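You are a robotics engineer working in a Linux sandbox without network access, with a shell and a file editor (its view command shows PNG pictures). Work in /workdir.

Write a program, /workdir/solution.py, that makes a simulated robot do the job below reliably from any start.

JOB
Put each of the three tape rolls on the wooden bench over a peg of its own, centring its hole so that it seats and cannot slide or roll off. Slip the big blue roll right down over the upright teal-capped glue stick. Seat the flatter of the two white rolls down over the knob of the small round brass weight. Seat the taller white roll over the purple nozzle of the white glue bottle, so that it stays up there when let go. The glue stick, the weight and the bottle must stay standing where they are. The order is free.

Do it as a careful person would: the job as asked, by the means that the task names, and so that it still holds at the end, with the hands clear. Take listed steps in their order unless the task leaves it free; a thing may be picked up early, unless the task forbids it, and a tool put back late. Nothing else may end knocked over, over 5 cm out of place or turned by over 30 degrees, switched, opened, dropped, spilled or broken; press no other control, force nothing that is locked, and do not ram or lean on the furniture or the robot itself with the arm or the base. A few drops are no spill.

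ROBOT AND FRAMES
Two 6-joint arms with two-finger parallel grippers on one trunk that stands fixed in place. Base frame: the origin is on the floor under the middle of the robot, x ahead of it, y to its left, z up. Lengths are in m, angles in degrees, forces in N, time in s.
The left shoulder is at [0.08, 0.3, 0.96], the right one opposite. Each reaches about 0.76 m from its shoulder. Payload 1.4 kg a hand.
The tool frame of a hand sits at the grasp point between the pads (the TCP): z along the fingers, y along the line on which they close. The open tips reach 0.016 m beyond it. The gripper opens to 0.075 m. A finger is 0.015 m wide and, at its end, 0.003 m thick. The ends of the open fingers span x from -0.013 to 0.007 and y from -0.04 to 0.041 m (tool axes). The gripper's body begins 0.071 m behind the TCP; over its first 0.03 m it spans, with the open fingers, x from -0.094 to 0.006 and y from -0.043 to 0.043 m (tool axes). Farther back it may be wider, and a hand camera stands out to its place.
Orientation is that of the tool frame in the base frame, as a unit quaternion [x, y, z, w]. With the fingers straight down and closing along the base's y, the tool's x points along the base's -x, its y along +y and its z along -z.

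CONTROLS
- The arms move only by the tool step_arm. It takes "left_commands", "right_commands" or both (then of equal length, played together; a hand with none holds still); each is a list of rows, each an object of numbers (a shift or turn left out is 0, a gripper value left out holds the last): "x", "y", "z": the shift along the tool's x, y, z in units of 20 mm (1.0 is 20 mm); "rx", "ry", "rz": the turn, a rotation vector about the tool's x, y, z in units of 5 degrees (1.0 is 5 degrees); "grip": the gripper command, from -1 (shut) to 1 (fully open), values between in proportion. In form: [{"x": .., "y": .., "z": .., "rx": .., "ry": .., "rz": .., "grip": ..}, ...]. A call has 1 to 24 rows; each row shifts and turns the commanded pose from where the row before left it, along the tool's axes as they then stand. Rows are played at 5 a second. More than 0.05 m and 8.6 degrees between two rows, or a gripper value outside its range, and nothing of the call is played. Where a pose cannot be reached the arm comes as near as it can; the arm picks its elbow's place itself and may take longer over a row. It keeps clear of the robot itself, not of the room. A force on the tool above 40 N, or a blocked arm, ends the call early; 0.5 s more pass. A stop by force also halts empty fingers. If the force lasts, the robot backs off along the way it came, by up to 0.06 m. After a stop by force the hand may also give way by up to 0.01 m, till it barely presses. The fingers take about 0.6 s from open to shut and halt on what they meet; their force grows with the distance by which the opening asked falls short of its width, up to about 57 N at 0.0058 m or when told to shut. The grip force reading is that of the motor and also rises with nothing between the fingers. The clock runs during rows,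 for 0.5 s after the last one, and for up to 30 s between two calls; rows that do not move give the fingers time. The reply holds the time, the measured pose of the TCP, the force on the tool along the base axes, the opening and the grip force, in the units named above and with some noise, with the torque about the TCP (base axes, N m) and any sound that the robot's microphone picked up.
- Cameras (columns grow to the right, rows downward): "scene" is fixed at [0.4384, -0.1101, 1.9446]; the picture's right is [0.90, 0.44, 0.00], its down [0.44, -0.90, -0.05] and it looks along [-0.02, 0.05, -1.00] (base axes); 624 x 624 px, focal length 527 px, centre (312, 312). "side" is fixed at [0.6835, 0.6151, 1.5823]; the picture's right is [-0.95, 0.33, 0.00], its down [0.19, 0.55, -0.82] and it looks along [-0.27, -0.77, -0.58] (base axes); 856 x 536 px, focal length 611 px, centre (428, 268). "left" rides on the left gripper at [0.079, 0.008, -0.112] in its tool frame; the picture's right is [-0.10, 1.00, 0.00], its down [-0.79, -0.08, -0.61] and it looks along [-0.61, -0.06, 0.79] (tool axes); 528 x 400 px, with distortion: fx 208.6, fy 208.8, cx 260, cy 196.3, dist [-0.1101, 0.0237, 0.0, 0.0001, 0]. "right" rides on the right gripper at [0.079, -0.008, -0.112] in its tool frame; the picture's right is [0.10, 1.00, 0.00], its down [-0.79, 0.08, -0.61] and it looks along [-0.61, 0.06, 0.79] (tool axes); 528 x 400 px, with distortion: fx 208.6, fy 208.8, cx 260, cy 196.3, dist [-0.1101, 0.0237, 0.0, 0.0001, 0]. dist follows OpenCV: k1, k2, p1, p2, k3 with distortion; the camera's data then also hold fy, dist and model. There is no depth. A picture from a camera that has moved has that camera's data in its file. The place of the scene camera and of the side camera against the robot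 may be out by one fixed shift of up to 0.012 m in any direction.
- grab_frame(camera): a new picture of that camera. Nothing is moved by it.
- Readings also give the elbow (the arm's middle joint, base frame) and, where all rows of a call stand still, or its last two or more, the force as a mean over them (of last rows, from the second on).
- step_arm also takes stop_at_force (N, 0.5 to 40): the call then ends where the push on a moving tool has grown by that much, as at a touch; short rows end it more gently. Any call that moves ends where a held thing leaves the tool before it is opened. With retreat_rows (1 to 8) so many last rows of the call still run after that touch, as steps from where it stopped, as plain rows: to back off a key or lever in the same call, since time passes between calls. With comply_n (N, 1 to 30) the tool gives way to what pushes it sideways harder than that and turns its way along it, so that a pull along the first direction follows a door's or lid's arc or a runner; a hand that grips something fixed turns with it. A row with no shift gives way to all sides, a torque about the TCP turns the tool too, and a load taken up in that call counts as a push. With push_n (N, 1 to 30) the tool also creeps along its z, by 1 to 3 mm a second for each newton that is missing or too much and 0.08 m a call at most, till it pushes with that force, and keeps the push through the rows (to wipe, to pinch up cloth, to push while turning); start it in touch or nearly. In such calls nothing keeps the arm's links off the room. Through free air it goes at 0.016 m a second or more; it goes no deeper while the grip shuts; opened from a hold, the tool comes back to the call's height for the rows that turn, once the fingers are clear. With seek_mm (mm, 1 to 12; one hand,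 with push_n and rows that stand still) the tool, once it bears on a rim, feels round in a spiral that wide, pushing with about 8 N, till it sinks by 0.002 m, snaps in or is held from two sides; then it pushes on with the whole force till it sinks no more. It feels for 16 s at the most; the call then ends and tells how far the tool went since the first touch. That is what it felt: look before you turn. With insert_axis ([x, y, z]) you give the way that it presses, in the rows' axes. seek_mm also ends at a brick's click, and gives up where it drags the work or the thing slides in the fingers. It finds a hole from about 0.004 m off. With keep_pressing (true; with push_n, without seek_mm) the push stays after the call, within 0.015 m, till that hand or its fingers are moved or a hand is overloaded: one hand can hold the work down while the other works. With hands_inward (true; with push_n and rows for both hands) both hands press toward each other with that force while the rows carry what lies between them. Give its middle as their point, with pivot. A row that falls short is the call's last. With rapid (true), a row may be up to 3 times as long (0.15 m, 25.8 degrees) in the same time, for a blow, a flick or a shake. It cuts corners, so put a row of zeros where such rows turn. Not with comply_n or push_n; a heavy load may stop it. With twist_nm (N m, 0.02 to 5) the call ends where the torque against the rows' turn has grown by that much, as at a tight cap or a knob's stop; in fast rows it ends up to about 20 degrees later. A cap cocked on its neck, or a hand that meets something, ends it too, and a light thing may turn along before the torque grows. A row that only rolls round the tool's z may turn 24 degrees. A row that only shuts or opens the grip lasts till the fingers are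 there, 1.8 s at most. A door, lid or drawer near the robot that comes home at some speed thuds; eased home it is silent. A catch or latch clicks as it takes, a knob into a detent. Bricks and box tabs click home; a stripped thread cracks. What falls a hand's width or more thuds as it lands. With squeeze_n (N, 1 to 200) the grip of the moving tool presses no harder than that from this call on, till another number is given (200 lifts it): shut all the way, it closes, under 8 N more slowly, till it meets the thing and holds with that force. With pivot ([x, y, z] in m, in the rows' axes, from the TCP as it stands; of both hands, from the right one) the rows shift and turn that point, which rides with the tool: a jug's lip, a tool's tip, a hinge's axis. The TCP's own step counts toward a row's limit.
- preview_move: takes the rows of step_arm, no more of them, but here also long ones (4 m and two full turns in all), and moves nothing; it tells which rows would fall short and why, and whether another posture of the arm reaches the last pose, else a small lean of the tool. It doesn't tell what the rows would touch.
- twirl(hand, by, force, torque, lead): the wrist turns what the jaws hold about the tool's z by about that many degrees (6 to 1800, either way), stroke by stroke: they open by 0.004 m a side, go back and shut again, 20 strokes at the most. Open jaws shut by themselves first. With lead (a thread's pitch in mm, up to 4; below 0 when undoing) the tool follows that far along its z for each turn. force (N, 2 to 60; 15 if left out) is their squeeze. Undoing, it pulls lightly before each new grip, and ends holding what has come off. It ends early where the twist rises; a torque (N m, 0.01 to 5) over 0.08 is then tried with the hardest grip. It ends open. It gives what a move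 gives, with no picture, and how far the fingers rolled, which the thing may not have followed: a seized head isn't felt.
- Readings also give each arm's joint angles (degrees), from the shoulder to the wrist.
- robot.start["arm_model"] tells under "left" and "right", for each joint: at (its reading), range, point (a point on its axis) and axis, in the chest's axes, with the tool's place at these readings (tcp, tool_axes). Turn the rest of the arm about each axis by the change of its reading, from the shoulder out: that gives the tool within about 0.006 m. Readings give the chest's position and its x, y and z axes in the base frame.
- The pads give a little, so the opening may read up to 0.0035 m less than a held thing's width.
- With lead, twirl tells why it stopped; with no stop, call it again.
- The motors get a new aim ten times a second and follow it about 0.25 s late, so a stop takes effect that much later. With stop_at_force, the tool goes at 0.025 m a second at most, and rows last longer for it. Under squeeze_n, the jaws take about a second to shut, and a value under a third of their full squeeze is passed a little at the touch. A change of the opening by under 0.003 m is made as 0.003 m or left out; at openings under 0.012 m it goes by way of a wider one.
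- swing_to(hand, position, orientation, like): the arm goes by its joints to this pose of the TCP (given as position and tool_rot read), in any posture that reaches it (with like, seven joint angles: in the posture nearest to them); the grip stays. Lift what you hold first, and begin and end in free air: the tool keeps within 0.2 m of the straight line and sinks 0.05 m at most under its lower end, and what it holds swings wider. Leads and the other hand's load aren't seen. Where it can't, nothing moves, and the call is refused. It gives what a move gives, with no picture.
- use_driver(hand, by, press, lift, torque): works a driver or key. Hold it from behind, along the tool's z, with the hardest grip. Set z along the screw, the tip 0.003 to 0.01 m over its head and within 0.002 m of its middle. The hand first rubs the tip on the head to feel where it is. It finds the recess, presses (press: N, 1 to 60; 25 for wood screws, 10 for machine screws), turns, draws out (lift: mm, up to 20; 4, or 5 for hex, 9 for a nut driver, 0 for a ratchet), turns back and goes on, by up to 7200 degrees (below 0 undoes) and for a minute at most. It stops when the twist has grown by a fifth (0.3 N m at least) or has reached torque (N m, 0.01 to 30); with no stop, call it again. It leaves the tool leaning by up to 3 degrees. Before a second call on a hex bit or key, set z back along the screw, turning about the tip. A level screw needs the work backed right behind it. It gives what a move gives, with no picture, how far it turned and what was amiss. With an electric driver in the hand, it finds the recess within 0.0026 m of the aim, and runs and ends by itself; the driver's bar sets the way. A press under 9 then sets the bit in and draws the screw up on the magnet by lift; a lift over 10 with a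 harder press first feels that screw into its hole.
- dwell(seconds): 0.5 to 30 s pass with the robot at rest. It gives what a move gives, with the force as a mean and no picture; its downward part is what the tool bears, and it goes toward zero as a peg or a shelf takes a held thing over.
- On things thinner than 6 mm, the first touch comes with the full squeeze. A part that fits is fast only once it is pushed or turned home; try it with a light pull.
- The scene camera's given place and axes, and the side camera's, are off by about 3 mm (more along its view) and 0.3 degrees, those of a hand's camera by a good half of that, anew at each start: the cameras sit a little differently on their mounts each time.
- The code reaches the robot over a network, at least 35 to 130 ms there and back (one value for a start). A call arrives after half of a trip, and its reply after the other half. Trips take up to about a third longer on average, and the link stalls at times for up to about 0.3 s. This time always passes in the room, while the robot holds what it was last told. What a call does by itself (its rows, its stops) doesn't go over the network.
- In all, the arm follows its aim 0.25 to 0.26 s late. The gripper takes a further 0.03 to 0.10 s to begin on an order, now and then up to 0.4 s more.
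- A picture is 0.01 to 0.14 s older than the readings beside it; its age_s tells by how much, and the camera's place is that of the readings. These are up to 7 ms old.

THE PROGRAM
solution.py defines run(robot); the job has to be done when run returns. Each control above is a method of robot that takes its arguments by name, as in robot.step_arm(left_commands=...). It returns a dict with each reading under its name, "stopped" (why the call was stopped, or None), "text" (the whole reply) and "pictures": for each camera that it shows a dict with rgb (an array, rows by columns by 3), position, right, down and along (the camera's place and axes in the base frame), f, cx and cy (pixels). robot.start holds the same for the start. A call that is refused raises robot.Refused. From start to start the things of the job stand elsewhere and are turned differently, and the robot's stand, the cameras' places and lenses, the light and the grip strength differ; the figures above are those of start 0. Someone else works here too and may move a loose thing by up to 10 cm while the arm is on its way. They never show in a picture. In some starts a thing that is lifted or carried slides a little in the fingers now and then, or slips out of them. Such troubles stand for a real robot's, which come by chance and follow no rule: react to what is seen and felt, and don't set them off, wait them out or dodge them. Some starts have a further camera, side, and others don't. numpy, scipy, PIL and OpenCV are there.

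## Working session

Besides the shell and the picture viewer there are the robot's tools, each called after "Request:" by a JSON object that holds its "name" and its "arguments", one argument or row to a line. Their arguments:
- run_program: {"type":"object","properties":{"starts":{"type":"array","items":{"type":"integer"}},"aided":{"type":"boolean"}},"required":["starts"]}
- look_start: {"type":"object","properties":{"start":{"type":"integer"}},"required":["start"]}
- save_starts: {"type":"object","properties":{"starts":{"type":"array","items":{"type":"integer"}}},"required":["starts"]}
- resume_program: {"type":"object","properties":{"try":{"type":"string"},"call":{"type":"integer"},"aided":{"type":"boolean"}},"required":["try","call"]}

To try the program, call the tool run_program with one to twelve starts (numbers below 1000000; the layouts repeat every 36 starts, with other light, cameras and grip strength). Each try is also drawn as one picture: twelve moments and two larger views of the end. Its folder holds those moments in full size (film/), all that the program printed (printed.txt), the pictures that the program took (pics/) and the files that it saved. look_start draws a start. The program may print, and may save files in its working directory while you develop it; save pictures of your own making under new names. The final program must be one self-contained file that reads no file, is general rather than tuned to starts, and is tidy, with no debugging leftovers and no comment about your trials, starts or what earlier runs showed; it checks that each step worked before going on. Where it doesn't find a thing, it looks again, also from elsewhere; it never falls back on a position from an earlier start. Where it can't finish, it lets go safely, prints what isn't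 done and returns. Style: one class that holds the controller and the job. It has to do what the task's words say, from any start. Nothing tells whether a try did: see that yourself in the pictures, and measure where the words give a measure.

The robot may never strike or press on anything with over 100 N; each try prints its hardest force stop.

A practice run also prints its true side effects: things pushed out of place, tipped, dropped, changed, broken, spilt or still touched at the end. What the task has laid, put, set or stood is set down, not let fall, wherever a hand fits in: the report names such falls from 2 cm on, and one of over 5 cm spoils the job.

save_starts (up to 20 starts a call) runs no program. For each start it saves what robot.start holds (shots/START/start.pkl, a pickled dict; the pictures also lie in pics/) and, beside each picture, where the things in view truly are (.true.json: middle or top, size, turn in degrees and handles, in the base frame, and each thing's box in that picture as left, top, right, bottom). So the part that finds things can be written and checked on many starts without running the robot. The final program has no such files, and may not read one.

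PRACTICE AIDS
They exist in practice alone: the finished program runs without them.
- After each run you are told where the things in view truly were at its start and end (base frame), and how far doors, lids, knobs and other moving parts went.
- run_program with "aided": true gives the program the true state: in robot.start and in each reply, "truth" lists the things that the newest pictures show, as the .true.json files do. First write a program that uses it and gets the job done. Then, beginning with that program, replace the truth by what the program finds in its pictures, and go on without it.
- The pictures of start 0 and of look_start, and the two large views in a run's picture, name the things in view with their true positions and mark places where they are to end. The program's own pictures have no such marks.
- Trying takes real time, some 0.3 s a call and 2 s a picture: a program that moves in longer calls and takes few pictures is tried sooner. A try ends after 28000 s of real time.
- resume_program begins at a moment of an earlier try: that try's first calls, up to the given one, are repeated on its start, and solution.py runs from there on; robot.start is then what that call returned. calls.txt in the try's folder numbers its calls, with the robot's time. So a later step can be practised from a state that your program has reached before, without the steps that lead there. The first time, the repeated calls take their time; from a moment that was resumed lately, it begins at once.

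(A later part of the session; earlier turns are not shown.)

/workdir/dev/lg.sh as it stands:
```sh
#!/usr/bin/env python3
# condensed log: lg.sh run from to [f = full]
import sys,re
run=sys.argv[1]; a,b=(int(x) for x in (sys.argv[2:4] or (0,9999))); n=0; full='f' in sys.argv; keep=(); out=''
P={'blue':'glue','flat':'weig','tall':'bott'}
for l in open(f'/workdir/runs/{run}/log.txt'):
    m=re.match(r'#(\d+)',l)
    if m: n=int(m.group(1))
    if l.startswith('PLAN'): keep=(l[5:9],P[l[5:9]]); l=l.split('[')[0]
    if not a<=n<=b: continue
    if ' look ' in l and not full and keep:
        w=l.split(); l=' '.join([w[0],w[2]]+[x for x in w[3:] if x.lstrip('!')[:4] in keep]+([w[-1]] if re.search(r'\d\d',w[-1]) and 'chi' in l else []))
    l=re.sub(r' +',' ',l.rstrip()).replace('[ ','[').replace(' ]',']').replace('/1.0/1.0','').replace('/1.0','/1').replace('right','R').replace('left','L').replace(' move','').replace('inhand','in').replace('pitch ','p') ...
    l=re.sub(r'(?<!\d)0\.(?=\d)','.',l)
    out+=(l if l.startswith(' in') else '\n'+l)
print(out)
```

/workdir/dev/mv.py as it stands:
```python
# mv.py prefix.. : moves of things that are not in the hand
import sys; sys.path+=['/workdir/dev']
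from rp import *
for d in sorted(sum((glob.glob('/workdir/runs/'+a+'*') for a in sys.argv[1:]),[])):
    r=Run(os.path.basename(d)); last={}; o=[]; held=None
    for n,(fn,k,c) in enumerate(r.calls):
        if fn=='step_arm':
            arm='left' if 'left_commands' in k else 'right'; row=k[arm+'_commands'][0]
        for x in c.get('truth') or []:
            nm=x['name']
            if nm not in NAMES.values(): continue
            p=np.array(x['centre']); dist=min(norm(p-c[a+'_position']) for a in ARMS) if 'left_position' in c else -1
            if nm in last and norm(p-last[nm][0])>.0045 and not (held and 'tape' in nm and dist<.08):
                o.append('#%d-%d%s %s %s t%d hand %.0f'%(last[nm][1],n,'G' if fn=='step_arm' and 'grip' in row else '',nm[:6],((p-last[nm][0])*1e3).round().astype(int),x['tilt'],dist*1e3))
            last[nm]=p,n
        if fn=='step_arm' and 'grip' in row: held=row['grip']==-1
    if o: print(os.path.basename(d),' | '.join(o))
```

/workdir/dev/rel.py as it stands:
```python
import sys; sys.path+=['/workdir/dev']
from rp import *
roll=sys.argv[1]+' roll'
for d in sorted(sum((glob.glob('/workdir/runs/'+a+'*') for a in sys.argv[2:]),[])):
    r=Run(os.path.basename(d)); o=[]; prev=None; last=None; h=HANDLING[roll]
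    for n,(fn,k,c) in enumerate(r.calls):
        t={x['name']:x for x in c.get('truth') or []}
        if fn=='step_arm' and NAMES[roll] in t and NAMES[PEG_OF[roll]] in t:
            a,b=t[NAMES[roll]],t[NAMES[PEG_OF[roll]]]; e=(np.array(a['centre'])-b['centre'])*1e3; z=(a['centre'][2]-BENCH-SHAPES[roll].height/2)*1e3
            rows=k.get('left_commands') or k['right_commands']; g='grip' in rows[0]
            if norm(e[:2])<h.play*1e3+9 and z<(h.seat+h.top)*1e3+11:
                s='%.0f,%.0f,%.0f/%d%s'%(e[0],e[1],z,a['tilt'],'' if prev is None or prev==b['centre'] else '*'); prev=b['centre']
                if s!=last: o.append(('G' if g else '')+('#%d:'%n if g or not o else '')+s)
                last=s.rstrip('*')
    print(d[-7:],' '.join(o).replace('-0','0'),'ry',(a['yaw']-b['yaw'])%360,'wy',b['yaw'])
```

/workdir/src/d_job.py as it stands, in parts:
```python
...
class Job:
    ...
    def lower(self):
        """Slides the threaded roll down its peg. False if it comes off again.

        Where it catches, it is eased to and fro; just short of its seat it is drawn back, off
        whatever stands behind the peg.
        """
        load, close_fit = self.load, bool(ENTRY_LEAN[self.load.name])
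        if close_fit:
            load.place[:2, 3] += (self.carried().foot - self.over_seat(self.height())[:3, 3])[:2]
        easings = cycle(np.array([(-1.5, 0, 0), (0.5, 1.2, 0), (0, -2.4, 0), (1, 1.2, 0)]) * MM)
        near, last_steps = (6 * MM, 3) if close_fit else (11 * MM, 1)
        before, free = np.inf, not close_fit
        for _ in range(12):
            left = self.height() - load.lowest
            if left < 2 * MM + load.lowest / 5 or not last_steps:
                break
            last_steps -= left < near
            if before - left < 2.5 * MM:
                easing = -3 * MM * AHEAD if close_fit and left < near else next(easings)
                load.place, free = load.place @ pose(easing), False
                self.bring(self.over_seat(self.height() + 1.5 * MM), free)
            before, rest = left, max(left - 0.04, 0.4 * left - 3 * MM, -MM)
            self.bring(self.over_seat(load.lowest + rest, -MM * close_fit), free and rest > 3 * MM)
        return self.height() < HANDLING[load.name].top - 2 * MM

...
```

Request:
{"name": "run_program", "arguments": {
  "starts": [87,91,123,127,88,89,90,92,93,94,95,96],
  "aided": true
}}

```text
start 87: the program ran to its end; ended at 206 s after 104 calls; force stops 0; side effects: none; picture: runs/027_start87/film.png
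truly, at the start (base frame, m): masking tape middle [0.501, 0.143, 0.892], turned 120.0 degrees; glue stick middle [0.659, 0.072, 0.928], turned 114.0 degrees; narrow tape roll middle [0.44, -0.018, 0.886], turned 176.0 degrees; brass paper weight middle [0.68, -0.134, 0.902], turned 31.0 degrees; medium tape roll middle [0.526, -0.176, 0.892], turned 82.0 degrees; glue bottle middle [0.531, -0.083, 0.967], turned 129.0 degrees; light pad middle [0.61, 0.51, 0.888], turned -90.0 degrees; right press bench drawer middle [0.608, 0.133, 0.741], slid to 0.0 (shut 0.0, open 0.385)
truly, at the end (base frame, m): masking tape middle [0.643, 0.071, 0.892], turned 99.0 degrees; glue stick middle [0.659, 0.072, 0.928], turned 114.0 degrees; narrow tape roll middle [0.679, -0.134, 0.907], turned 154.0 degrees; brass paper weight middle [0.679, -0.134, 0.902], turned 30.0 degrees; medium tape roll middle [0.533, -0.084, 1.042], turned 72.0 degrees; glue bottle middle [0.531, -0.083, 0.967], turned 129.0 degrees; light pad middle [0.61, 0.51, 0.888], turned -90.0 degrees
truly, parts that move: right press bench drawer slides from 0 (shut) to 385 (open) mm: 0 at the start, 0 to 0 on the way, 0 at the end; screw press platen slides from 0 (shut) to 60 (open) mm: 0 at the start, 0 to 0 on the way, 0 at the end; screw press bar turns from 0 (shut) to 200 (open) degrees: 0 at the start, 0 to 0 on the way, 0 at the end
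calls 104 pics 37 t 206.1 real 296

start 91: the program ran to its end; ended at 234 s after 102 calls; force stops 0; side effects: none; picture: runs/027_start91/film.png
truly, at the start (base frame, m): masking tape middle [0.504, 0.221, 0.892], turned -77.0 degrees; glue stick middle [0.609, 0.197, 0.928], turned -165.0 degrees; narrow tape roll middle [0.541, 0.096, 0.886], turned 114.0 degrees; brass paper weight middle [0.63, -0.042, 0.902], turned 137.0 degrees; medium tape roll middle [0.49, -0.159, 0.892], turned -89.0 degrees; glue bottle middle [0.593, -0.13, 0.967], turned -9.0 degrees; right press bench drawer middle [0.558, 0.183, 0.741], slid to 0.0 (shut 0.0, open 0.385); light pad middle [0.56, 0.56, 0.888], turned -90.0 degrees; silicone release board middle [0.75, 0.255, 0.88], turned 0.0 degrees
truly, at the end (base frame, m): masking tape middle [0.607, 0.192, 0.893], turned -79.0 degrees; glue stick middle [0.609, 0.197, 0.928], turned -165.0 degrees; narrow tape roll middle [0.627, -0.04, 0.907], turned 106.0 degrees; brass paper weight middle [0.628, -0.041, 0.902], turned 138.0 degrees; medium tape roll middle [0.593, -0.129, 1.042], turned -90.0 degrees; glue bottle middle [0.593, -0.13, 0.967], turned -9.0 degrees; light pad middle [0.56, 0.56, 0.888], turned -90.0 degrees
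truly, parts that move: right press bench drawer slides from 0 (shut) to 385 (open) mm: 0 at the start, 0 to 0 on the way, 0 at the end; screw press platen slides from 0 (shut) to 60 (open) mm: 0 at the start, 0 to 0 on the way, 0 at the end; screw press bar turns from 0 (shut) to 200 (open) degrees: 0 at the start, 0 to 0 on the way, 0 at the end
calls 102 pics 34 t 234.3 real 344

start 123: the program ran to its end; ended at 225 s after 110 calls; force stops 0; side effects: none; picture: runs/027_start123/film.png
truly, at the start (base frame, m): masking tape middle [0.501, 0.143, 0.892], turned 120.0 degrees; glue stick middle [0.659, 0.072, 0.928], turned 114.0 degrees; narrow tape roll middle [0.44, -0.018, 0.886], turned 176.0 degrees; brass paper weight middle [0.68, -0.134, 0.902], turned 31.0 degrees; medium tape roll middle [0.526, -0.176, 0.892], turned 82.0 degrees; glue bottle middle [0.531, -0.083, 0.967], turned 129.0 degrees; light pad middle [0.61, 0.51, 0.888], turned -90.0 degrees; right press bench drawer middle [0.608, 0.133, 0.741], slid to 0.0 (shut 0.0, open 0.385)
truly, at the end (base frame, m): masking tape middle [0.642, 0.073, 0.892], turned 100.0 degrees; glue stick middle [0.659, 0.072, 0.928], turned 114.0 degrees; narrow tape roll middle [0.68, -0.134, 0.909], turned 154.0 degrees; brass paper weight middle [0.68, -0.134, 0.902], turned 30.0 degrees; medium tape roll middle [0.533, -0.081, 1.042], turned 72.0 degrees; glue bottle middle [0.531, -0.083, 0.967], turned 129.0 degrees; light pad middle [0.61, 0.51, 0.888], turned -90.0 degrees
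truly, parts that move: right press bench drawer slides from 0 (shut) to 385 (open) mm: 0 at the start, 0 to 0 on the way, 0 at the end; screw press platen slides from 0 (shut) to 60 (open) mm: 0 at the start, 0 to 0 on the way, 0 at the end; screw press bar turns from 0 (shut) to 200 (open) degrees: 0 at the start, 0 to 0 on the way, 0 at the end
calls 110 pics 39 t 224.7 real 319

start 127: the program ran to its end; ended at 232 s after 101 calls; force stops 0; side effects: none; picture: runs/027_start127/film.png
truly, at the start (base frame, m): masking tape middle [0.504, 0.221, 0.892], turned -77.0 degrees; glue stick middle [0.609, 0.197, 0.928], turned -165.0 degrees; narrow tape roll middle [0.541, 0.096, 0.886], turned 114.0 degrees; brass paper weight middle [0.63, -0.042, 0.902], turned 137.0 degrees; medium tape roll middle [0.49, -0.159, 0.892], turned -89.0 degrees; glue bottle middle [0.593, -0.13, 0.967], turned -9.0 degrees; right press bench drawer middle [0.558, 0.183, 0.741], slid to 0.0 (shut 0.0, open 0.385); light pad middle [0.56, 0.56, 0.888], turned -90.0 degrees; silicone release board middle [0.75, 0.255, 0.88], turned 0.0 degrees
truly, at the end (base frame, m): masking tape middle [0.608, 0.193, 0.893], turned -77.0 degrees; glue stick middle [0.609, 0.197, 0.928], turned -165.0 degrees; narrow tape roll middle [0.628, -0.04, 0.907], turned 115.0 degrees; brass paper weight middle [0.629, -0.041, 0.902], turned 137.0 degrees; medium tape roll middle [0.592, -0.13, 1.042], turned -90.0 degrees; glue bottle middle [0.593, -0.13, 0.967], turned -9.0 degrees; light pad middle [0.56, 0.56, 0.888], turned -90.0 degrees
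truly, parts that move: right press bench drawer slides from 0 (shut) to 385 (open) mm: 0 at the start, 0 to 0 on the way, 0 at the end; screw press platen slides from 0 (shut) to 60 (open) mm: 0 at the start, 0 to 0 on the way, 0 at the end; screw press bar turns from 0 (shut) to 200 (open) degrees: 0 at the start, 0 to 0 on the way, 0 at the end
calls 101 pics 34 t 232.0 real 335

start 88: the program ran to its end; ended at 197 s after 97 calls; force stops 0; side effects: none; picture: runs/027_start88/film.png
truly, at the start (base frame, m): masking tape middle [0.543, 0.222, 0.892], turned 26.0 degrees; glue stick middle [0.604, 0.033, 0.928], turned -94.0 degrees; narrow tape roll middle [0.435, 0.014, 0.886], turned -146.0 degrees; brass paper weight middle [0.577, -0.173, 0.902], turned 135.0 degrees; medium tape roll middle [0.49, -0.077, 0.892], turned 62.0 degrees; glue bottle middle [0.588, -0.288, 0.967], turned 60.0 degrees; light pad middle [0.61, 0.51, 0.888], turned -90.0 degrees; right press bench drawer middle [0.608, 0.133, 0.741], slid to 0.0 (shut 0.0, open 0.385); light pad key middle [0.52, 0.662, 0.897], slid to -0.0 (shut 0.0, open 0.002)
truly, at the end (base frame, m): masking tape middle [0.602, 0.041, 0.892], turned 19.0 degrees; glue stick middle [0.604, 0.033, 0.928], turned -94.0 degrees; narrow tape roll middle [0.578, -0.173, 0.907], turned -175.0 degrees; brass paper weight middle [0.577, -0.173, 0.902], turned 135.0 degrees; medium tape roll middle [0.588, -0.289, 1.042], turned 40.0 degrees; glue bottle middle [0.588, -0.288, 0.967], turned 60.0 degrees; light pad middle [0.61, 0.51, 0.888], turned -90.0 degrees
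truly, parts that move: right press bench drawer slides from 0 (shut) to 385 (open) mm: 0 at the start, 0 to 0 on the way, 0 at the end; light pad key slides from 0 (shut) to 2 (open) mm: -0 at the start, -0 to -0 on the way, -0 at the end; screw press platen slides from 0 (shut) to 60 (open) mm: 0 at the start, 0 to 0 on the way, 0 at the end; screw press bar turns from 0 (shut) to 200 (open) degrees: 0 at the start, 0 to 0 on the way, 0 at the end
calls 97 pics 35 t 196.7 real 270

start 89: the program ran to its end; ended at 195 s after 95 calls; force stops 0; side effects: none; picture: runs/027_start89/film.png
truly, at the start (base frame, m): masking tape middle [0.547, 0.167, 0.892], turned 98.0 degrees; glue stick middle [0.572, -0.013, 0.928], turned -157.0 degrees; narrow tape roll middle [0.48, -0.081, 0.886], turned 83.0 degrees; brass paper weight middle [0.493, 0.053, 0.902], turned 168.0 degrees; medium tape roll middle [0.499, -0.218, 0.892], turned -117.0 degrees; glue bottle middle [0.627, -0.205, 0.967], turned 176.0 degrees; light pad middle [0.61, 0.51, 0.888], turned -90.0 degrees; right press bench drawer middle [0.608, 0.133, 0.741], slid to 0.0 (shut 0.0, open 0.385); light pad key middle [0.52, 0.662, 0.897], slid to -0.0 (shut 0.0, open 0.002)
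truly, at the end (base frame, m): masking tape middle [0.57, -0.016, 0.892], turned 89.0 degrees; glue stick middle [0.572, -0.013, 0.928], turned -157.0 degrees; narrow tape roll middle [0.494, 0.055, 0.907], turned 94.0 degrees; brass paper weight middle [0.493, 0.053, 0.902], turned 168.0 degrees; medium tape roll middle [0.627, -0.204, 1.042], turned -119.0 degrees; glue bottle middle [0.627, -0.205, 0.967], turned 176.0 degrees; light pad middle [0.61, 0.51, 0.888], turned -90.0 degrees
truly, parts that move: right press bench drawer slides from 0 (shut) to 385 (open) mm: 0 at the start, 0 to 0 on the way, 0 at the end; light pad key slides from 0 (shut) to 2 (open) mm: -0 at the start, -0 to -0 on the way, -0 at the end; screw press platen slides from 0 (shut) to 60 (open) mm: 0 at the start, 0 to 0 on the way, 0 at the end; screw press bar turns from 0 (shut) to 200 (open) degrees: 0 at the start, 0 to 0 on the way, 0 at the end
calls 95 pics 34 t 195.3 real 281

start 90: the program ran to its end; ended at 202 s after 99 calls; force stops 0; side effects: none; picture: runs/027_start90/film.png
truly, at the start (base frame, m): masking tape middle [0.496, 0.248, 0.892], turned 151.0 degrees; glue stick middle [0.565, 0.12, 0.928], turned -129.0 degrees; narrow tape roll middle [0.45, -0.022, 0.886], turned 11.0 degrees; brass paper weight middle [0.573, -0.02, 0.902], turned -16.0 degrees; medium tape roll middle [0.425, -0.138, 0.892], turned 85.0 degrees; glue bottle middle [0.658, -0.149, 0.967], turned 128.0 degrees; light pad middle [0.61, 0.51, 0.888], turned -90.0 degrees; right press bench drawer middle [0.608, 0.133, 0.741], slid to 0.0 (shut 0.0, open 0.385)
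truly, at the end (base frame, m): masking tape middle [0.562, 0.116, 0.892], turned 148.0 degrees; glue stick middle [0.565, 0.12, 0.928], turned -129.0 degrees; narrow tape roll middle [0.572, -0.021, 0.907], turned 5.0 degrees; brass paper weight middle [0.573, -0.02, 0.902], turned -16.0 degrees; medium tape roll middle [0.659, -0.149, 1.042], turned 96.0 degrees; glue bottle middle [0.658, -0.149, 0.967], turned 128.0 degrees; light pad middle [0.61, 0.51, 0.888], turned -90.0 degrees
truly, parts that move: right press bench drawer slides from 0 (shut) to 385 (open) mm: 0 at the start, 0 to 0 on the way, 0 at the end; screw press platen slides from 0 (shut) to 60 (open) mm: 0 at the start, 0 to 0 on the way, 0 at the end; screw press bar turns from 0 (shut) to 200 (open) degrees: 0 at the start, 0 to 0 on the way, 0 at the end
calls 99 pics 34 t 202.1 real 271

start 92: the program ran to its end; ended at 201 s after 101 calls; force stops 0; side effects: none; picture: runs/027_start92/film.png
truly, at the start (base frame, m): masking tape middle [0.558, 0.241, 0.892], turned -27.0 degrees; glue stick middle [0.439, 0.101, 0.928], turned 31.0 degrees; narrow tape roll middle [0.383, 0.006, 0.886], turned -30.0 degrees; brass paper weight middle [0.591, -0.086, 0.902], turned -179.0 degrees; medium tape roll middle [0.383, -0.199, 0.892], turned -96.0 degrees; glue bottle middle [0.518, -0.291, 0.967], turned 174.0 degrees; light pad middle [0.56, 0.51, 0.888], turned -90.0 degrees; right press bench drawer middle [0.558, 0.133, 0.741], slid to 0.0 (shut 0.0, open 0.385); light pad key middle [0.47, 0.662, 0.897], slid to -0.0 (shut 0.0, open 0.002)
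truly, at the end (base frame, m): masking tape middle [0.435, 0.098, 0.892], turned -36.0 degrees; glue stick middle [0.439, 0.101, 0.928], turned 31.0 degrees; narrow tape roll middle [0.592, -0.086, 0.907], turned -51.0 degrees; brass paper weight middle [0.591, -0.086, 0.902], turned -179.0 degrees; medium tape roll middle [0.519, -0.289, 1.042], turned -112.0 degrees; glue bottle middle [0.518, -0.291, 0.967], turned 173.0 degrees; light pad middle [0.56, 0.51, 0.888], turned -90.0 degrees; light pad key middle [0.47, 0.662, 0.897], slid to -0.0 (shut 0.0, open 0.002)
truly, parts that move: right press bench drawer slides from 0 (shut) to 385 (open) mm: 0 at the start, 0 to 0 on the way, 0 at the end; light pad key slides from 0 (shut) to 2 (open) mm: -0 at the start, -0 to -0 on the way, -0 at the end; screw press platen slides from 0 (shut) to 60 (open) mm: 0 at the start, 0 to 0 on the way, 0 at the end; screw press bar turns from 0 (shut) to 200 (open) degrees: 0 at the start, 0 to 0 on the way, 0 at the end
calls 101 pics 36 t 201.3 real 277

start 93: the program ran to its end; ended at 193 s after 95 calls; force stops 0; side effects: none; picture: runs/027_start93/film.png
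truly, at the start (base frame, m): masking tape middle [0.542, 0.271, 0.892], turned 22.0 degrees; glue stick middle [0.579, 0.164, 0.928], turned 121.0 degrees; narrow tape roll middle [0.399, 0.101, 0.886], turned -23.0 degrees; brass paper weight middle [0.436, 0.008, 0.902], turned -142.0 degrees; medium tape roll middle [0.375, -0.143, 0.892], turned -110.0 degrees; glue bottle middle [0.547, 0.006, 0.967], turned -153.0 degrees; right press bench drawer middle [0.558, 0.183, 0.741], slid to 0.0 (shut 0.0, open 0.385); light pad middle [0.56, 0.56, 0.888], turned -90.0 degrees; light pad key middle [0.47, 0.712, 0.897], slid to -0.0 (shut 0.0, open 0.002); silicone release board middle [0.75, 0.255, 0.88], turned 0.0 degrees
truly, at the end (base frame, m): masking tape middle [0.575, 0.158, 0.892], turned 6.0 degrees; glue stick middle [0.579, 0.164, 0.928], turned 121.0 degrees; narrow tape roll middle [0.436, 0.008, 0.907], turned -20.0 degrees; brass paper weight middle [0.436, 0.008, 0.902], turned -142.0 degrees; medium tape roll middle [0.547, 0.007, 1.042], turned -97.0 degrees; glue bottle middle [0.547, 0.006, 0.967], turned -153.0 degrees; light pad middle [0.56, 0.56, 0.888], turned -90.0 degrees
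truly, parts that move: right press bench drawer slides from 0 (shut) to 385 (open) mm: 0 at the start, 0 to 0 on the way, 0 at the end; light pad key slides from 0 (shut) to 2 (open) mm: -0 at the start, -0 to -0 on the way, -0 at the end; screw press platen slides from 0 (shut) to 60 (open) mm: 0 at the start, 0 to 0 on the way, 0 at the end; screw press bar turns from 0 (shut) to 200 (open) degrees: 0 at the start, 0 to 0 on the way, 0 at the end
calls 95 pics 34 t 192.6 real 281

start 94: the program ran to its end; ended at 232 s after 113 calls; force stops 0; side effects: none; picture: runs/027_start94/film.png
truly, at the start (base frame, m): masking tape middle [0.585, 0.191, 0.892], turned -176.0 degrees; glue stick middle [0.546, 0.074, 0.928], turned 88.0 degrees; narrow tape roll middle [0.417, -0.068, 0.886], turned 41.0 degrees; brass paper weight middle [0.649, 0.036, 0.902], turned -28.0 degrees; medium tape roll middle [0.507, -0.139, 0.892], turned -84.0 degrees; glue bottle middle [0.585, -0.175, 0.967], turned 158.0 degrees; light pad middle [0.61, 0.51, 0.888], turned -90.0 degrees; right press bench drawer middle [0.608, 0.133, 0.741], slid to 0.0 (shut 0.0, open 0.385); light pad key middle [0.52, 0.662, 0.897], slid to -0.0 (shut 0.0, open 0.002)
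truly, at the end (base frame, m): masking tape middle [0.546, 0.079, 0.892], turned 171.0 degrees; glue stick middle [0.546, 0.074, 0.928], turned 88.0 degrees; narrow tape roll middle [0.649, 0.037, 0.907], turned 38.0 degrees; brass paper weight middle [0.649, 0.036, 0.902], turned -29.0 degrees; medium tape roll middle [0.584, -0.175, 1.042], turned -88.0 degrees; glue bottle middle [0.585, -0.175, 0.967], turned 158.0 degrees; light pad middle [0.61, 0.51, 0.888], turned -90.0 degrees
truly, parts that move: right press bench drawer slides from 0 (shut) to 385 (open) mm: 0 at the start, 0 to 0 on the way, 0 at the end; light pad key slides from 0 (shut) to 2 (open) mm: -0 at the start, -0 to -0 on the way, -0 at the end; screw press platen slides from 0 (shut) to 60 (open) mm: 0 at the start, 0 to 0 on the way, 0 at the end; screw press bar turns from 0 (shut) to 200 (open) degrees: 0 at the start, 0 to 0 on the way, 0 at the end
Setback: the blue roll has left the fingers.
  at call 46 pick
calls 113 pics 42 t 231.5 real 311

start 95: the program ran to its end; ended at 204 s after 103 calls; force stops 0; side effects: none; picture: runs/027_start95/film.png
truly, at the start (base frame, m): masking tape middle [0.508, 0.142, 0.892], turned -123.0 degrees; glue stick middle [0.649, 0.044, 0.928], turned 117.0 degrees; narrow tape roll middle [0.423, 0.0, 0.886], turned -135.0 degrees; brass paper weight middle [0.663, -0.042, 0.902], turned -92.0 degrees; medium tape roll middle [0.54, -0.248, 0.892], turned -133.0 degrees; glue bottle middle [0.509, -0.09, 0.967], turned 129.0 degrees; light pad middle [0.61, 0.51, 0.888], turned -90.0 degrees; right press bench drawer middle [0.608, 0.133, 0.741], slid to 0.0 (shut 0.0, open 0.385); light pad key middle [0.52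, 0.662, 0.897], slid to -0.0 (shut 0.0, open 0.002)
truly, at the end (base frame, m): masking tape middle [0.638, 0.053, 0.892], turned -108.0 degrees; glue stick middle [0.649, 0.044, 0.928], turned 117.0 degrees; narrow tape roll middle [0.664, -0.042, 0.907], turned -131.0 degrees; brass paper weight middle [0.664, -0.041, 0.902], turned -92.0 degrees; medium tape roll middle [0.51, -0.089, 1.042], turned -114.0 degrees; glue bottle middle [0.509, -0.09, 0.967], turned 129.0 degrees; light pad middle [0.61, 0.51, 0.888], turned -90.0 degrees
truly, parts that move: right press bench drawer slides from 0 (shut) to 385 (open) mm: 0 at the start, 0 to 0 on the way, 0 at the end; light pad key slides from 0 (shut) to 2 (open) mm: -0 at the start, -0 to -0 on the way, -0 at the end; screw press platen slides from 0 (shut) to 60 (open) mm: 0 at the start, 0 to 0 on the way, 0 at the end; screw press bar turns from 0 (shut) to 200 (open) degrees: 0 at the start, 0 to 0 on the way, 0 at the end
calls 103 pics 36 t 203.4 real 281

start 96: the program ran to its end; ended at 262 s after 118 calls; force stops 0; side effects: none; picture: runs/027_start96/film.png
truly, at the start (base frame, m): masking tape middle [0.495, 0.2, 0.892], turned 0.0 degrees; glue stick middle [0.493, 0.098, 0.928], turned -81.0 degrees; narrow tape roll middle [0.404, 0.029, 0.886], turned 124.0 degrees; brass paper weight middle [0.668, 0.034, 0.902], turned 110.0 degrees; medium tape roll middle [0.468, -0.117, 0.892], turned -58.0 degrees; glue bottle middle [0.61, -0.202, 0.967], turned 11.0 degrees; light pad middle [0.61, 0.51, 0.888], turned -90.0 degrees; right press bench drawer middle [0.608, 0.133, 0.741], slid to 0.0 (shut 0.0, open 0.385); light pad key middle [0.52, 0.662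, 0.897], slid to -0.0 (shut 0.0, open 0.002)
truly, at the end (base frame, m): masking tape middle [0.488, 0.095, 0.892], turned 1.0 degrees; glue stick middle [0.493, 0.098, 0.928], turned -81.0 degrees; narrow tape roll middle [0.667, 0.034, 0.907], turned 159.0 degrees; brass paper weight middle [0.667, 0.034, 0.902], turned 110.0 degrees; medium tape roll middle [0.61, -0.201, 1.042], turned -72.0 degrees; glue bottle middle [0.61, -0.202, 0.967], turned 11.0 degrees; light pad middle [0.61, 0.51, 0.888], turned -90.0 degrees
truly, parts that move: right press bench drawer slides from 0 (shut) to 385 (open) mm: 0 at the start, 0 to 0 on the way, 0 at the end; light pad key slides from 0 (shut) to 2 (open) mm: -0 at the start, -0 to -0 on the way, -0 at the end; screw press platen slides from 0 (shut) to 60 (open) mm: 0 at the start, 0 to 0 on the way, 0 at the end; screw press bar turns from 0 (shut) to 200 (open) degrees: 0 at the start, 0 to 0 on the way, 0 at the end
calls 118 pics 35 t 261.6 real 334
```

```bash
cd /workdir && python3 dev/rel.py flat 027 | cut -c1-330; python3 dev/mv.py 027; python3 dev/lg.sh 027_start123 94 108 | cut -c1-150;  python3 dev/lg.sh 027_start96 25 56 | cut -c1-150
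```

```text
tart123 #96:-7,-2,48/11 -5,-2,51/11 0,0,39/9 0,0,28/3 1,0,25/0* 0,0,26/3* 0,0,25/1 G#105:0,0,23/5 ry 124.0 wy 30.0
tart127 #57:-7,3,51/13 -1,0,40/11 0,0,38/5 0,1,36/12* 0,0,27/4* 0,0,24/3 -1,0,24/3 0,0,23/5 -1,1,22/2* G#67:-1,1,21/0 ry 338.0 wy 137.0
start87 #89:-6,-2,52/11 0,0,39/9 1,0,29/3 1,0,25/1 1,0,25/0 0,0,24/3 0,0,25/1 0,0,24/3* 0,0,26/1 G#99:0,0,21/0 ry 124.0 wy 30.0
start88 #57:-7,-2,50/11 -1,0,39/10 0,0,27/3 1,0,21/1 G#62:1,0,21/0 ry 50.0 wy 135.0
start89 #25:-7,-5,51/11 -6,-5,50/11 0,0,35/9 1,2,23/2 1,2,22/0 G#31:1,2,21/0 ry 286.0 wy 168.0
start90 #57:-7,-3,52/11 -1,0,39/9 0,0,38/3 0,0,37/9 0,0,27/2 -1,-1,22/0 G#64:-1,-1,21/0 ry 21.0 wy -16.0
start91 #58:-5,2,55/16 -1,0,40/13 0,0,39/7 -1,0,40/13 0,0,30/6 0,0,27/5 0,0,26/4 0,0,23/5* -2,1,22/2 G#68:-1,1,21/0 ry 328.0 wy 138.0
start92 #28:-5,-1,52/11 -1,0,39/9 1,0,26/2 1,0,22/0 G#33:1,0,21/0 ry 128.0 wy -179.0
start93 #56:-7,4,51/11 0,0,38/9 0,0,26/2 0,0,21/0 ry 122.0 wy -142.0
start94 #26:-7,-5,52/10 0,0,37/8 -1,-1,24/1 1,1,21/1 G#31:0,1,21/0 ry 67.0 wy -29.0
start95 #28:-5,-6,52/12 0,0,40/10 0,0,28/4* 0,-2,22/1 G#33:0,-1,21/0 ry 321.0 wy -92.0
start96 #26:-8,-1,49/13 -7,-1,51/13 -7,-1,47/14 -6,-1,51/14 -1,0,41/12 0,0,39/7 -1,0,41/13 0,0,36/7 -1,0,38/12* 0,0,34/6* 0,0,33/5 0,0,34/10 0,0,30/5 0,0,30/4 1,0,28/8 0,0,31/4 0,0,33/10 0,0,32/5 0,0,34/9 0,0,31/5 0,0,33/9 0,0,29/4 1,1,29/8 0,0,27/4 0,0,29/7 0,0,28/4 G#54:0,0,21/0 ry 49.0 wy 110.0

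#94 R weig:.73 flat:.71/.9/.8 in [9.9 0. 15.4] p54.1 s.0 t12.4 rel [-5.8 -1.3 63.7] err [-1.9 1.7 -.9] [-.9 2.4 -.3]
#95 R 2 [.8 -.2 -5.8] off [-.8 0. 1.]
#96 R 1 [.8 .1 -6.7] off [-1.2 .3 -3.7]
#97 R 1 [1.2 -.3 3.8] off [.4 .9 -1.2]
#98 R weig:.70 flat:.74/.9/.8 in [9.9 0. 15.4] p54.1 s.0 t11.0 rel [-4.9 -2. 50.5] err [-1.8 2.1 -1.] [-.8 2.4 -.3]
#99 R 8 [6.6 .7 -15.7] off [-1.4 -.1 3.8]
#100 R 11 [.9 0. -12.2] off [.6 -.6 2.1]
#101 R 4 [.1 .3 -6.2] off [.6 -.8 3.6]
#102 R 1 [-.6 .7 -3.9] off [.7 -.4 3.6]
#103 R 5 [-3.4 .4 1.2] off [2.1 .3 -.7]
#104 R 4 [-2.4 -.4 -4.2] off [3.2 .9 3.4]
#105 grip R {'grip': .7600000000000002} .0657
#106 R 8 [0. 0. 60.] off [1. .2 -.9]
#107 R flat:.71/1/.8 !weig:.62/1/.7
STEP park

#25 L 2 [1.4 0. -11.6] off [1.3 -.8 3.8]
#26 L 1 [-1.3 .5 -3.8] off [-.7 .7 -2.2]
#27 L 1 [.7 -.9 2.2] off [1. -.3 -.3]
#28 L weig:.83 flat:.81/.3/.8 in [9. 0. 14.8] p55.1 s-.0 t12.1 rel [-5.5 -1.4 51.5] err [4.6 0. .1] [4.4 .3 -.2]
#29 L 2 [-1. 1.4 .4] off [-.1 -.8 -5.1]
#30 L 1 [.1 .4 5.] off [1.4 .4 -.2]
#31 L weig:.81 flat:.77/.2/.8 in [9. 0. 14.8] p55.1 s-.0 t13.0 rel [-4.6 -.4 51.7] err [4.6 1. .2] [4.5 .3 -.2]
#32 L 8 [5.1 3. -16.4] off [-1. -0. 6.2]
#33 L 11 [.7 .4 -13.9] off [.9 1. 12.5]
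#34 L 12 [-3. -2.5 .6] off [1.1 .3 1.1]
#35 L 13 [-.2 -.1 -15.1] off [2.4 2.6 11.1]
#36 L 11 [-3. -1.6 .7] off [.9 .8 -.3]
#37 L 12 [-.1 -.5 -12.3] off [1.4 .7 9.]
#38 L 2 [-1.2 -.6 -10.1] off [1.4 .4 9.8]
#39 L 10 [-.9 -2.9 .8] off [.2 2.1 .8]
#40 L 11 [.3 -1.9 -11.5] off [.8 1.6 6.7]
#41 L 2 [-.5 -1.5 -7.9] off [.4 2.3 8.1]
#42 L 9 [-.2 -1. .9] off [.2 .4 -2.7]
#43 L 9 [.1 -.3 -6.3] off [.1 .4 10.4]
#44 L 11 [-2. -1.2 .7] off [1.1 1.1 -.3]
#45 L 10 [-.6 -.8 -9.9] off [1.2 1.8 9.1]
#46 L 9 [-1.6 -.7 .8] off [.8 -.2 .4]
#47 L 10 [-.4 .5 -10.5] off [1.2 -.7 8.9]
#48 L 9 [-.6 -1.7 .9] off [.3 1.3 .1]
#49 L 9 [.1 -1.1 -10.1] off [.5 2.1 7.2]
#50 L 8 [-.2 -.6 1.] off [0. .7 -2.]
#51 L 9 [.3 -.6 -6.9] off [.3 1.5 5.7]
#52 L 7 [-1.6 -2.1 1.1] off [1. .7 .5]
#53 L 7 [-.8 -.6 -8.2] off [1.4 .3 6.8]
#54 grip L {'grip': .7600000000000002} .0658
#55 L 8 [0. 0. 60.] off [-.5 .6 -0.]
#56 L flat:.88/.7/.8 weig:.77/1/.5
STEP park
```

```bash
cd /workdir && sed -i 's/near, last_steps = (6 \* MM, 3) if close_fit/near, last_steps = (6 * MM, 4) if close_fit/' src/d_job.py && cat src/b_vision.py; awk 'length>100{print FILENAME":"FNR": "length}' src/*.py
```

```text
# ---------------------------------------------------------------- pictures

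def make_view(picture):
    u, _, vt = np.linalg.svd(np.array([picture[k] for k in ("right", "down", "along")], float).T)
    dist = picture.get("dist")
    rgb = np.ascontiguousarray(picture["rgb"], np.uint8)
    return Record(rgb=rgb, eye=np.array(picture["position"], float), axes=u @ vt,
                  focal=np.array([picture["f"], picture.get("fy", picture["f"])], float),
                  centre=np.array([picture["cx"], picture["cy"]], float) - 0.5,
                  dist=np.zeros(5) if dist is None else np.array(dist, float),
                  covered=np.zeros(rgb.shape[:2], np.uint8))


def distort(view, xy):
    k1, k2, p1, p2, k3 = view.dist
    x, y = xy[..., 0], xy[..., 1]
    r2 = x * x + y * y
    gain = 1 + r2 * (k1 + r2 * (k2 + r2 * k3))
    bent = [x * gain + 2 * p1 * x * y + p2 * (r2 + 2 * x * x),
            y * gain + 2 * p2 * x * y + p1 * (r2 + 2 * y * y)]
    return np.stack(bent, -1) * view.focal + view.centre


def undistort(view, pixels):
    xy = (pixels - view.centre) / view.focal
    for _ in range(25):
        xy = xy + 0.8 * (pixels - distort(view, xy)) / view.focal
    return xy


def project(view, points):
    local = (points - view.eye) @ view.axes
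    return distort(view, np.clip(local[..., :2] / np.maximum(local[..., 2:], 1e-4), -3, 3))


def in_camera(view, point, covariance):
    return (point - view.eye) @ view.axes, view.axes.T @ covariance @ view.axes


def pixel_values(image, pixels):
    index = np.rint(pixels).astype(int)
    return image[index[..., 1].clip(0, image.shape[0] - 1),
                 index[..., 0].clip(0, image.shape[1] - 1)]


def in_sight(view, points, others=()):
    """Which points lie in the picture, hidden neither by the robot nor by the other things."""
    pixels = project(view, points)
    seen = ((pixels > 3) & (pixels < np.array(view.covered.shape[::-1]) - 4)).all(-1)
    seen &= pixel_values(view.covered, pixels) == 0
    for other in others:
        seen &= ~hides(other, view.eye, points)
    return seen


def wood_colour(view, things):
    """The colour of the bench top in this picture, if enough of it shows."""
    points = grid(np.arange(0.42, 0.68, 0.01), np.arange(-0.25, 0.3, 0.01), [BENCH])
    colours = pixel_values(view.rgb, project(view, points[in_sight(view, points, things)]))
    colours = colours[colours[:, 0] < 250]
    return np.median(colours, axis=0) + 1.0 if len(colours) > 60 else None


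def analyse(view, wood):
    """Adds maps of colour and of edge strength to a view; the bench sets the white balance."""
    def above(value, low, high):
        return np.clip((value - low) / (high - low), 0, 1)

    image = view.rgb.astype(np.float32)
    view.lab = cv2.GaussianBlur(cv2.cvtColor(image / 255, cv2.COLOR_RGB2Lab), (0, 0), 0.6)
    view.lab *= np.float32([1, 1.5, 1.5])
    image = cv2.GaussianBlur(image, (0, 0), 0.7)
    r, g, b = cv2.split(image * np.float32(1 if wood is None else [200, 165, 135] / wood) + 4)
    view.colours = {
        "blue": above(b / r, 1.25, 1.5) * above(b / g, 1.15, 1.3) * above(g / r, 0.95, 1.1),
        "teal": above(g / r, 1.2, 1.45) * above(b / r, 1.1, 1.3) * above(g / b, 0.8, 0.9),
        "purple": above(b / g, 1.2, 1.45) * above(r / g, 1.05, 1.2),
        "brass": above(g / b, 1.45, 1.75) * above(r / g, 0.95, 1.05),
        "green": above(g / r, 0.95, 1.03) * above(g / b, 1.0, 1.08) * above(-r, -140, -115),
        "white": above(b / r, 0.71, 0.77) * above(r / b, 0.8, 0.9) * above(g, 75, 105),
    }
    dx, dy = (cv2.Sobel(view.lab, -1, *order) / 8 for order in ((1, 0), (0, 1)))
    slopes = [norm(dx * np.float32(np.cos(a)) + dy * np.float32(np.sin(a)))
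              for a in np.arange(8) * np.pi / 8]
    view.edges = np.stack([cv2.GaussianBlur(s / (s + 4), (0, 0), 0.6) for s in slopes])


def straight_edges(view):
    """The straight edges in a view, each as the rays (camera axes) to its two ends."""
    height, width = view.covered.shape
    cx, cy = view.centre
    span = undistort(view, np.array([[0, cy], [width - 1, cy], [cx, 0], [cx, height - 1]]))
    low, high, step = span.min(0), span.max(0), 1 / (1.3 * view.focal[0])
    plane = np.stack(np.meshgrid(*(np.arange(low[i], high[i], step) for i in (0, 1))), -1)
    grey = cv2.remap(cv2.cvtColor(view.rgb, cv2.COLOR_RGB2GRAY), np.float32(distort(view, plane)),
                     None, cv2.INTER_CUBIC, borderMode=cv2.BORDER_REPLICATE)
    ends = cv2.createLineSegmentDetector().detect(grey)[0]
    ends = np.zeros((0, 2, 2)) if ends is None else ends.reshape(-1, 2, 2).astype(float)
    ends = ends[norm(ends[:, 0] - ends[:, 1]) > 16] * step + low
    share = np.linspace(0.1, 0.9, 5)[:, None]
    along = distort(view, ends[:, :1] * share + ends[:, 1:] * (1 - share))
    ends = ends[pixel_values(view.covered, along).mean(1) < 0.3]
    return unit(np.concatenate([ends, np.ones((len(ends), 2, 1))], -1))


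def room_axes(view):
    """The directions along which the furniture's edges run, from an overhead view."""
    rays = straight_edges(view) @ view.axes.T
    run = np.diff(rays[..., :2] / rays[..., 2:], axis=1)[:, 0]
    tried = np.arange(-45, 45, 0.1) * DEG
    miss = (np.arctan2(run[:, 1], run[:, 0]) - tried[:, None] + 45 * DEG) % (90 * DEG) - 45 * DEG
    return turn_about(UP, tried[(np.exp(-(miss / DEG) ** 2) @ norm(run)).argmax()])


def square_to_room(view, room, doubt):
    """The turn of the camera that lines its straight edges up with the room, and its covariance."""
    ends = straight_edges(view)
    normal, middle = np.cross(ends[:, 0], ends[:, 1]), unit(ends.sum(1))
    noise = np.hypot(0.002, 1.2 / (norm(normal) * view.focal[0]) ** 1.5)
    rows, axes, prior = np.arange(len(ends)), view.axes, np.eye(3) / (5 * DEG) ** 2
    for slack in np.r_[np.geomspace(max(doubt, 0.5 * DEG), 0.15 * DEG, 14), 0, 0, 0]:
        planes = unit(normal) @ axes.T
        lever = np.sqrt(np.maximum(1 - (middle @ axes.T @ room) ** 2, 1e-4))
        misses = planes @ room / lever
        nearest = np.abs(misses).argmin(1)
        miss, lever = misses[rows, nearest], lever[rows, nearest]
        slope = np.cross(planes, room.T[nearest]) / lever[:, None]
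        sigma = np.hypot(noise, slack)
        weight = (lever > 0.2) / (sigma * (1 + (miss / sigma / 2) ** 2)) ** 2
        information = (slope.T * weight) @ slope + prior
        pull = slope.T @ (weight * miss) + prior @ turn_of(axes @ view.axes.T)
        axes = turn(-np.linalg.solve(information, pull)) @ axes
    if (np.abs(miss) < 3 * noise).sum() < 20:
        return None
    return turn_of(axes @ view.axes.T), 4 * np.linalg.inv(information)


def outline(view, thing):
    """Points and tangents along the thing's silhouette and sharp edges, as the view sees them."""
    profile, frame = thing.shape.profile, tilt_to(thing.axis)
    eye = (view.eye - thing.foot) @ frame
    out, bearing = max(np.hypot(eye[0], eye[1]), 1e-6), np.arctan2(eye[1], eye[0])
    distance = norm(eye - profile[:, 1].mean() * UP)
    spacing = 1.5 * max(distance, 0.08) / view.focal[0]
    sides = np.diff(profile[:, :2], axis=0)
    normals = unit(sides[:, ::-1] * [1, -1])
    points, tangents = [], []
    for i, (r, z, kind) in enumerate(profile[:-1]):
        if r > 0 and kind != FAINT:
            ring = circle(r, z, max(8, int(2 * np.pi * r / spacing)))
            toward = np.stack([ring[:, :2] @ eye[:2] / r - r, eye[2] - ring[:, 2]]) / distance
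            before, after = normals[[i - 1, i]] @ toward > 0.035
            ring = ring[before | after if kind == SHARP else before != after]
            points.append(ring)
            tangents.append(np.cross(UP, ring) / r)
        if normals[i, 0] > 0.3:
            cosine = (r - normals[i, 1] / normals[i, 0] * (eye[2] - z)) / out
            count = round(norm(sides[i]) * out / distance / spacing)
            if abs(cosine) < 1 and count:
                section = profile[i, :2] + np.outer((np.arange(count) + 0.5) / count, sides[i])
                for a in bearing + np.arccos(cosine) * np.array([-1, 1]):
                    plane = np.array([[np.cos(a), np.sin(a), 0], UP])
                    points.append(section @ plane)
                    tangents.append(np.tile(unit(sides[i]) @ plane, (count, 1)))
    points = np.concatenate(points) @ frame.T + thing.foot
    shown = ~hides(thing, view.eye, points)
    return points[shown], np.concatenate(tangents)[shown] @ frame.T


def picture_normals(view, points, tangents):
    along = unit(project(view, points + 0.1 * MM * tangents) - project(view, points))
    return along[:, ::-1] * [1, -1]


def crossing_rates(view, points, normals):
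    """By how many pixels the points move along their normals for a shift along each axis."""
    motion = project(view, points + 1e-5 * np.eye(3)[:, None]) - project(view, points)
    return (motion * normals).sum(-1).T / 1e-5


def visible_outline(view, thing, others):
    """The outline's points in sight, their normals in the picture, and their share of it."""
    points, tangents = outline(view, thing)
    seen = in_sight(view, points, others)
    share = seen.sum() / max(len(seen), 1)
    return points[seen], picture_normals(view, points[seen], tangents[seen]), share


def visible_paint(view, thing, others):
    """Points that show the thing's colour: those on its top and sides that face the camera."""
    frame, paint = tilt_to(thing.axis), thing.shape.paint
    points = np.concatenate([circle(r, z, 20) for r, z, _ in paint]) @ frame.T + thing.foot
    normals = np.concatenate([circle(TOP - face, face, 20) for face in paint[:, 2]])
    points = points[(normals @ frame.T * unit(view.eye - points)).sum(1) > 0.4]
    return points[in_sight(view, points, [thing, *others])]


def nearest_edges(view, pixels, normals, reach):
    """How far along each normal the picture has an edge (pixels), its strength and its weight."""
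    steps = np.arange(-round(2 * reach) - 2, round(2 * reach) + 3) / 2
    lines = pixels[:, None] + normals[:, None] * steps[:, None]
    across = (normals[:, ::-1] * [1, -1])[:, None]
    shades = sum(cv2.remap(view.lab, np.float32(lines + k * across), None, cv2.INTER_CUBIC,
                           borderMode=cv2.BORDER_REPLICATE) for k in (-1, 0, 1)) / 3
    slope, steps = norm(shades[:, 2:] - shades[:, :-2]), steps[2:-2]
    before, at, after = slope[:, :-2], slope[:, 1:-1], slope[:, 2:]
    merit = np.where((at >= before) & (at > after), at * np.exp(-(steps / reach) ** 2), 0)
    best = np.arange(len(pixels)), merit.argmax(1)
    bend = np.minimum(before[best] - 2 * at[best] + after[best], -1e-6)
    miss = steps[best[1]] + np.clip(0.25 * (before[best] - after[best]) / bend, -0.5, 0.5)
    strength = at[best] * (merit[best] > 0)
    return miss, strength, (np.minimum(strength / 6, 1) / (1 + (3 * miss / reach) ** 2) / 0.4) ** 2


def find_fingers(view, tool, opening):
    """Where the hand's own picture shows its grasp point, and the covariance. None if unclear."""
    corners = (FINGERTIP + opening / 2 * LEFT) * np.array([[[1, 1, 1]], [[1, -1, 1]]])
    starts, sides = corners[:, :-1], np.diff(corners, axis=1)
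    points = transform(tool, np.linspace(starts + sides / 8, starts + sides * 7 / 8, 4))
    tangents = np.broadcast_to(unit(sides) @ tool[:3, :3].T, points.shape)
    points, shift = points.reshape(-1, 3), np.zeros(3)
    normals = picture_normals(view, points, tangents.reshape(-1, 3))
    slope = crossing_rates(view, points, normals)
    for reach in (7, 7, 5, 4, 3, 2, 1.5, 1.5):
        miss, strength, weight = nearest_edges(view, project(view, points + shift), normals, reach)
        covariance = np.linalg.inv((slope.T * weight) @ slope + np.eye(3) / MM ** 2)
        shift += covariance @ slope.T @ (weight * miss)
    if np.mean((np.abs(miss) < 0.6) & (strength > 3)) < 0.7:
        return None
    ray = unit(tool[:3, 3] - view.eye)
    return tool[:3, 3] + shift, covariance + (0.05 * np.eye(3) + 4 * np.outer(ray, ray)) * MM ** 2


def rough_fit(view, thing, spread, others):
    """Shifts the thing, within the covariance spread, to where edges and colour agree best."""
    points, normals, _ = visible_outline(view, thing, others)
    if len(points) < 12:
        return thing
    points, normals = (a[::1 + len(points) // 120] for a in (points, normals))
    motion = crossing_rates(view, points, normals)
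    root = 3.3 * np.linalg.cholesky(spread)
    squares, directions = np.linalg.eigh(root.T @ motion.T @ motion @ root / len(points))
    counts = np.minimum(np.sqrt(np.maximum(squares, 0)) / 0.8 + 0.5, [3, 18, 24]).astype(int)
    trials = grid(*(np.arange(-n, n + 1) / max(n, 1) for n in counts))
    trials = trials[norm(trials) <= 1.01]
    shifts = (trials @ (root @ directions).T)[:, None]
    slant = np.rint(np.arctan2(normals[:, 1], normals[:, 0]) * 8 / np.pi).astype(int) % 8
    moved = project(view, points + shifts)
    merit = sum(pixel_values(view.edges[k], moved[:, slant == k]).sum(1) for k in range(8))
    merit = merit / len(points) - 0.04 * norm(trials) ** 2
    paint = visible_paint(view, thing, others)
    if len(paint):
        colour = view.colours[thing.shape.colour]
        merit += 0.4 * pixel_values(colour, project(view, paint + shifts)).mean(1)
    return placed(thing.name, thing.foot + shifts[merit.argmax(), 0], thing.axis)


def fit(view, guess, spread, others=(), tilt_doubt=1e-4, slack=2 * MM):
    """Fits a thing's outline to the picture near a guess. None if too little of it is in sight.

    The result also has its covariance, the share of its outline in sight, the share of that
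    which lies on edges (support), how well its colour matches, and whether it counts as found.
    """
    thing = rough_fit(view, guess, spread, others)
    start = thing.foot
    prior = np.eye(5) / tilt_doubt ** 2
    prior[:3, :3] = np.linalg.inv(4 * spread + np.eye(3) * slack ** 2)
    for reach in (4, 3.3, 2.7, 2, 2, 2):
        points, normals, share = visible_outline(view, thing, others)
        if len(points) < 16 or share < 0.2:
            return None
        ray = points.mean(0) - view.eye
        pixel = norm(ray) / view.focal[0]
        leeway = max(thing.shape.roughness / pixel, 0.75)
        miss, strength, weight = nearest_edges(view, project(view, points), normals, reach * leeway)
        slope, hinges = crossing_rates(view, points, normals), tilt_to(thing.axis)[:, :2]
        slope = np.hstack([slope, np.cross(points - thing.foot, slope) @ hinges])
        covariance = np.linalg.inv((slope.T * weight) @ slope + prior)
        gone = np.r_[thing.foot - start, np.cross(guess.axis, thing.axis) @ hinges]
        step = covariance @ (slope.T @ (weight * miss) - prior @ gone)
        thing = placed(thing.name, thing.foot + step[:3], turn(hinges @ step[3:]) @ thing.axis)
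    paint = project(view, visible_paint(view, thing, others))
    colours = pixel_values(view.colours[thing.shape.colour], paint)
    size_doubt = np.hypot(0.15 * pixel, 0.8 * thing.shape.roughness)
    thing.covariance = (covariance[:3, :3] + np.eye(3) * (0.2 * pixel) ** 2
                        + np.outer(ray, ray) * (size_doubt / thing.shape.radius) ** 2)
    thing.share = share
    thing.support = np.mean((np.abs(miss) < leeway) * np.clip(strength - 1, 0, 1))
    thing.match = colours.mean() if len(colours) else 0.0
    chance = (9 - 6 * thing.match) * leeway / len(points)
    thing.found = thing.support > 0.65 - 0.03 * thing.match + chance
    return thing


def poses_askew(view, guess):
    """Poses along the line of sight in which a roll leans on something, or lies on top of it."""
    shape = guess.shape
    ray = guess.foot + guess.axis * shape.height / 2 - view.eye
    for tilt, count, height in ((0, 1, 0), (0, 1, 0.02), (15, 6, 0), (32, 10, 0)):
        middle = BENCH + height + shape.height / 2 + shape.radius * np.sin(tilt * DEG)
        middle = view.eye + ray * np.clip((middle - view.eye[2]) / ray[2], 0.8, 1.2)
        for axis in cone(tilt * DEG, count):
            yield placed(guess.name, middle - axis * shape.height / 2, axis)


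def fits_askew(view, guesses, others):
    """The good fits of a roll that is free to tilt."""
    spread = np.diag([7 * MM, 7 * MM, 5 * MM]) ** 2
    fits = (fit(view, guess, spread, others, 8 * DEG) for guess in guesses)
    return [f for f in fits if f and f.support > 0.76 and f.share > 0.6
            and f.foot[2] - f.shape.radius * norm(f.axis[:2]) > BENCH - 0.02]


def search(view, name):
    """Places on the bench where a thing's colour shows in about its form, best first."""
    shape = SHAPES[name]
    colour = view.colours[shape.colour] * (view.covered == 0)
    colour[[0, -1]], colour[:, [0, -1]] = 0, 0
    feet = grid(np.arange(0.3, 0.95, 0.004), np.arange(-0.5, 0.6, 0.004), [BENCH])
    feet = feet[unit(view.eye - feet)[:, 2] > np.sin(13 * DEG)]
    radius, level, _ = shape.paint[0]
    for count, least in ((4, 0.2), (16, 0.45)):
        merit = pixel_values(colour, project(view, feet[:, None] + circle(radius, level, count)))
        feet, merit = feet[merit.mean(1) > least], merit.mean(1)[merit.mean(1) > least]
    blanks = [circle(shape.radius + 8 * MM, level, 16)]
    if name in PEG_OF:
        blanks.append(circle(0.6 * shape.profile[0, 0], level, 8))
    for blank in blanks:
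        merit = merit - 0.6 * pixel_values(colour, project(view, feet[:, None] + blank)).mean(1)
    guesses = []
    while len(feet) and merit.max() > 0.2 and len(guesses) < 8:
        foot = feet[merit.argmax()]
        guesses.append(placed(name, foot))
        apart = norm(feet - foot) > 0.025
        feet, merit = feet[apart], merit[apart]
    return guesses


def find_press(view, room):
    """The middle of the screw press, from the front of its dark green base. None if unseen."""
    step = 2 * MM
    xs, ys = np.arange(0.45, 1.1, step), np.arange(-0.6, 0.6, step)
    points = grid(xs, ys, [BENCH]) @ room.T
    seen = in_sight(view, points).reshape(len(xs), len(ys))
    pixels = project(view, points).reshape(len(xs), len(ys), 2)
    green = np.float32((2 * pixel_values(view.colours["green"], pixels) - 1) * seen)
    light = np.where(seen, np.log(pixel_values(view.lab, pixels)[..., 0] + 40), np.nan)
    ahead, across = np.float32(np.nan_to_num(np.gradient(light)))
    rim = 15
    area, front, sides = np.zeros((3, rim + 35, round(2 * PRESS[0, 1] / step) + 1), np.float32)
    area[:rim], area[rim:], front[rim], sides[rim:, 0], sides[rim:, -1] = -1, 1, -100, -100, 100
    merit = sum(cv2.matchTemplate(image, pattern, cv2.TM_CCORR)
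                for image, pattern in ((green, area), (ahead, front), (across, sides)))
    i, j = np.unravel_index(merit.argmax(), merit.shape)
    if merit[i, j] < 0.3 * area.size:
        return None
    return room @ [xs[i + rim] + PRESS[0, 0], ys[j] + PRESS[0, 1], BENCH]
src/d_job.py:632: 102
src/d_job.py:790: 102
```

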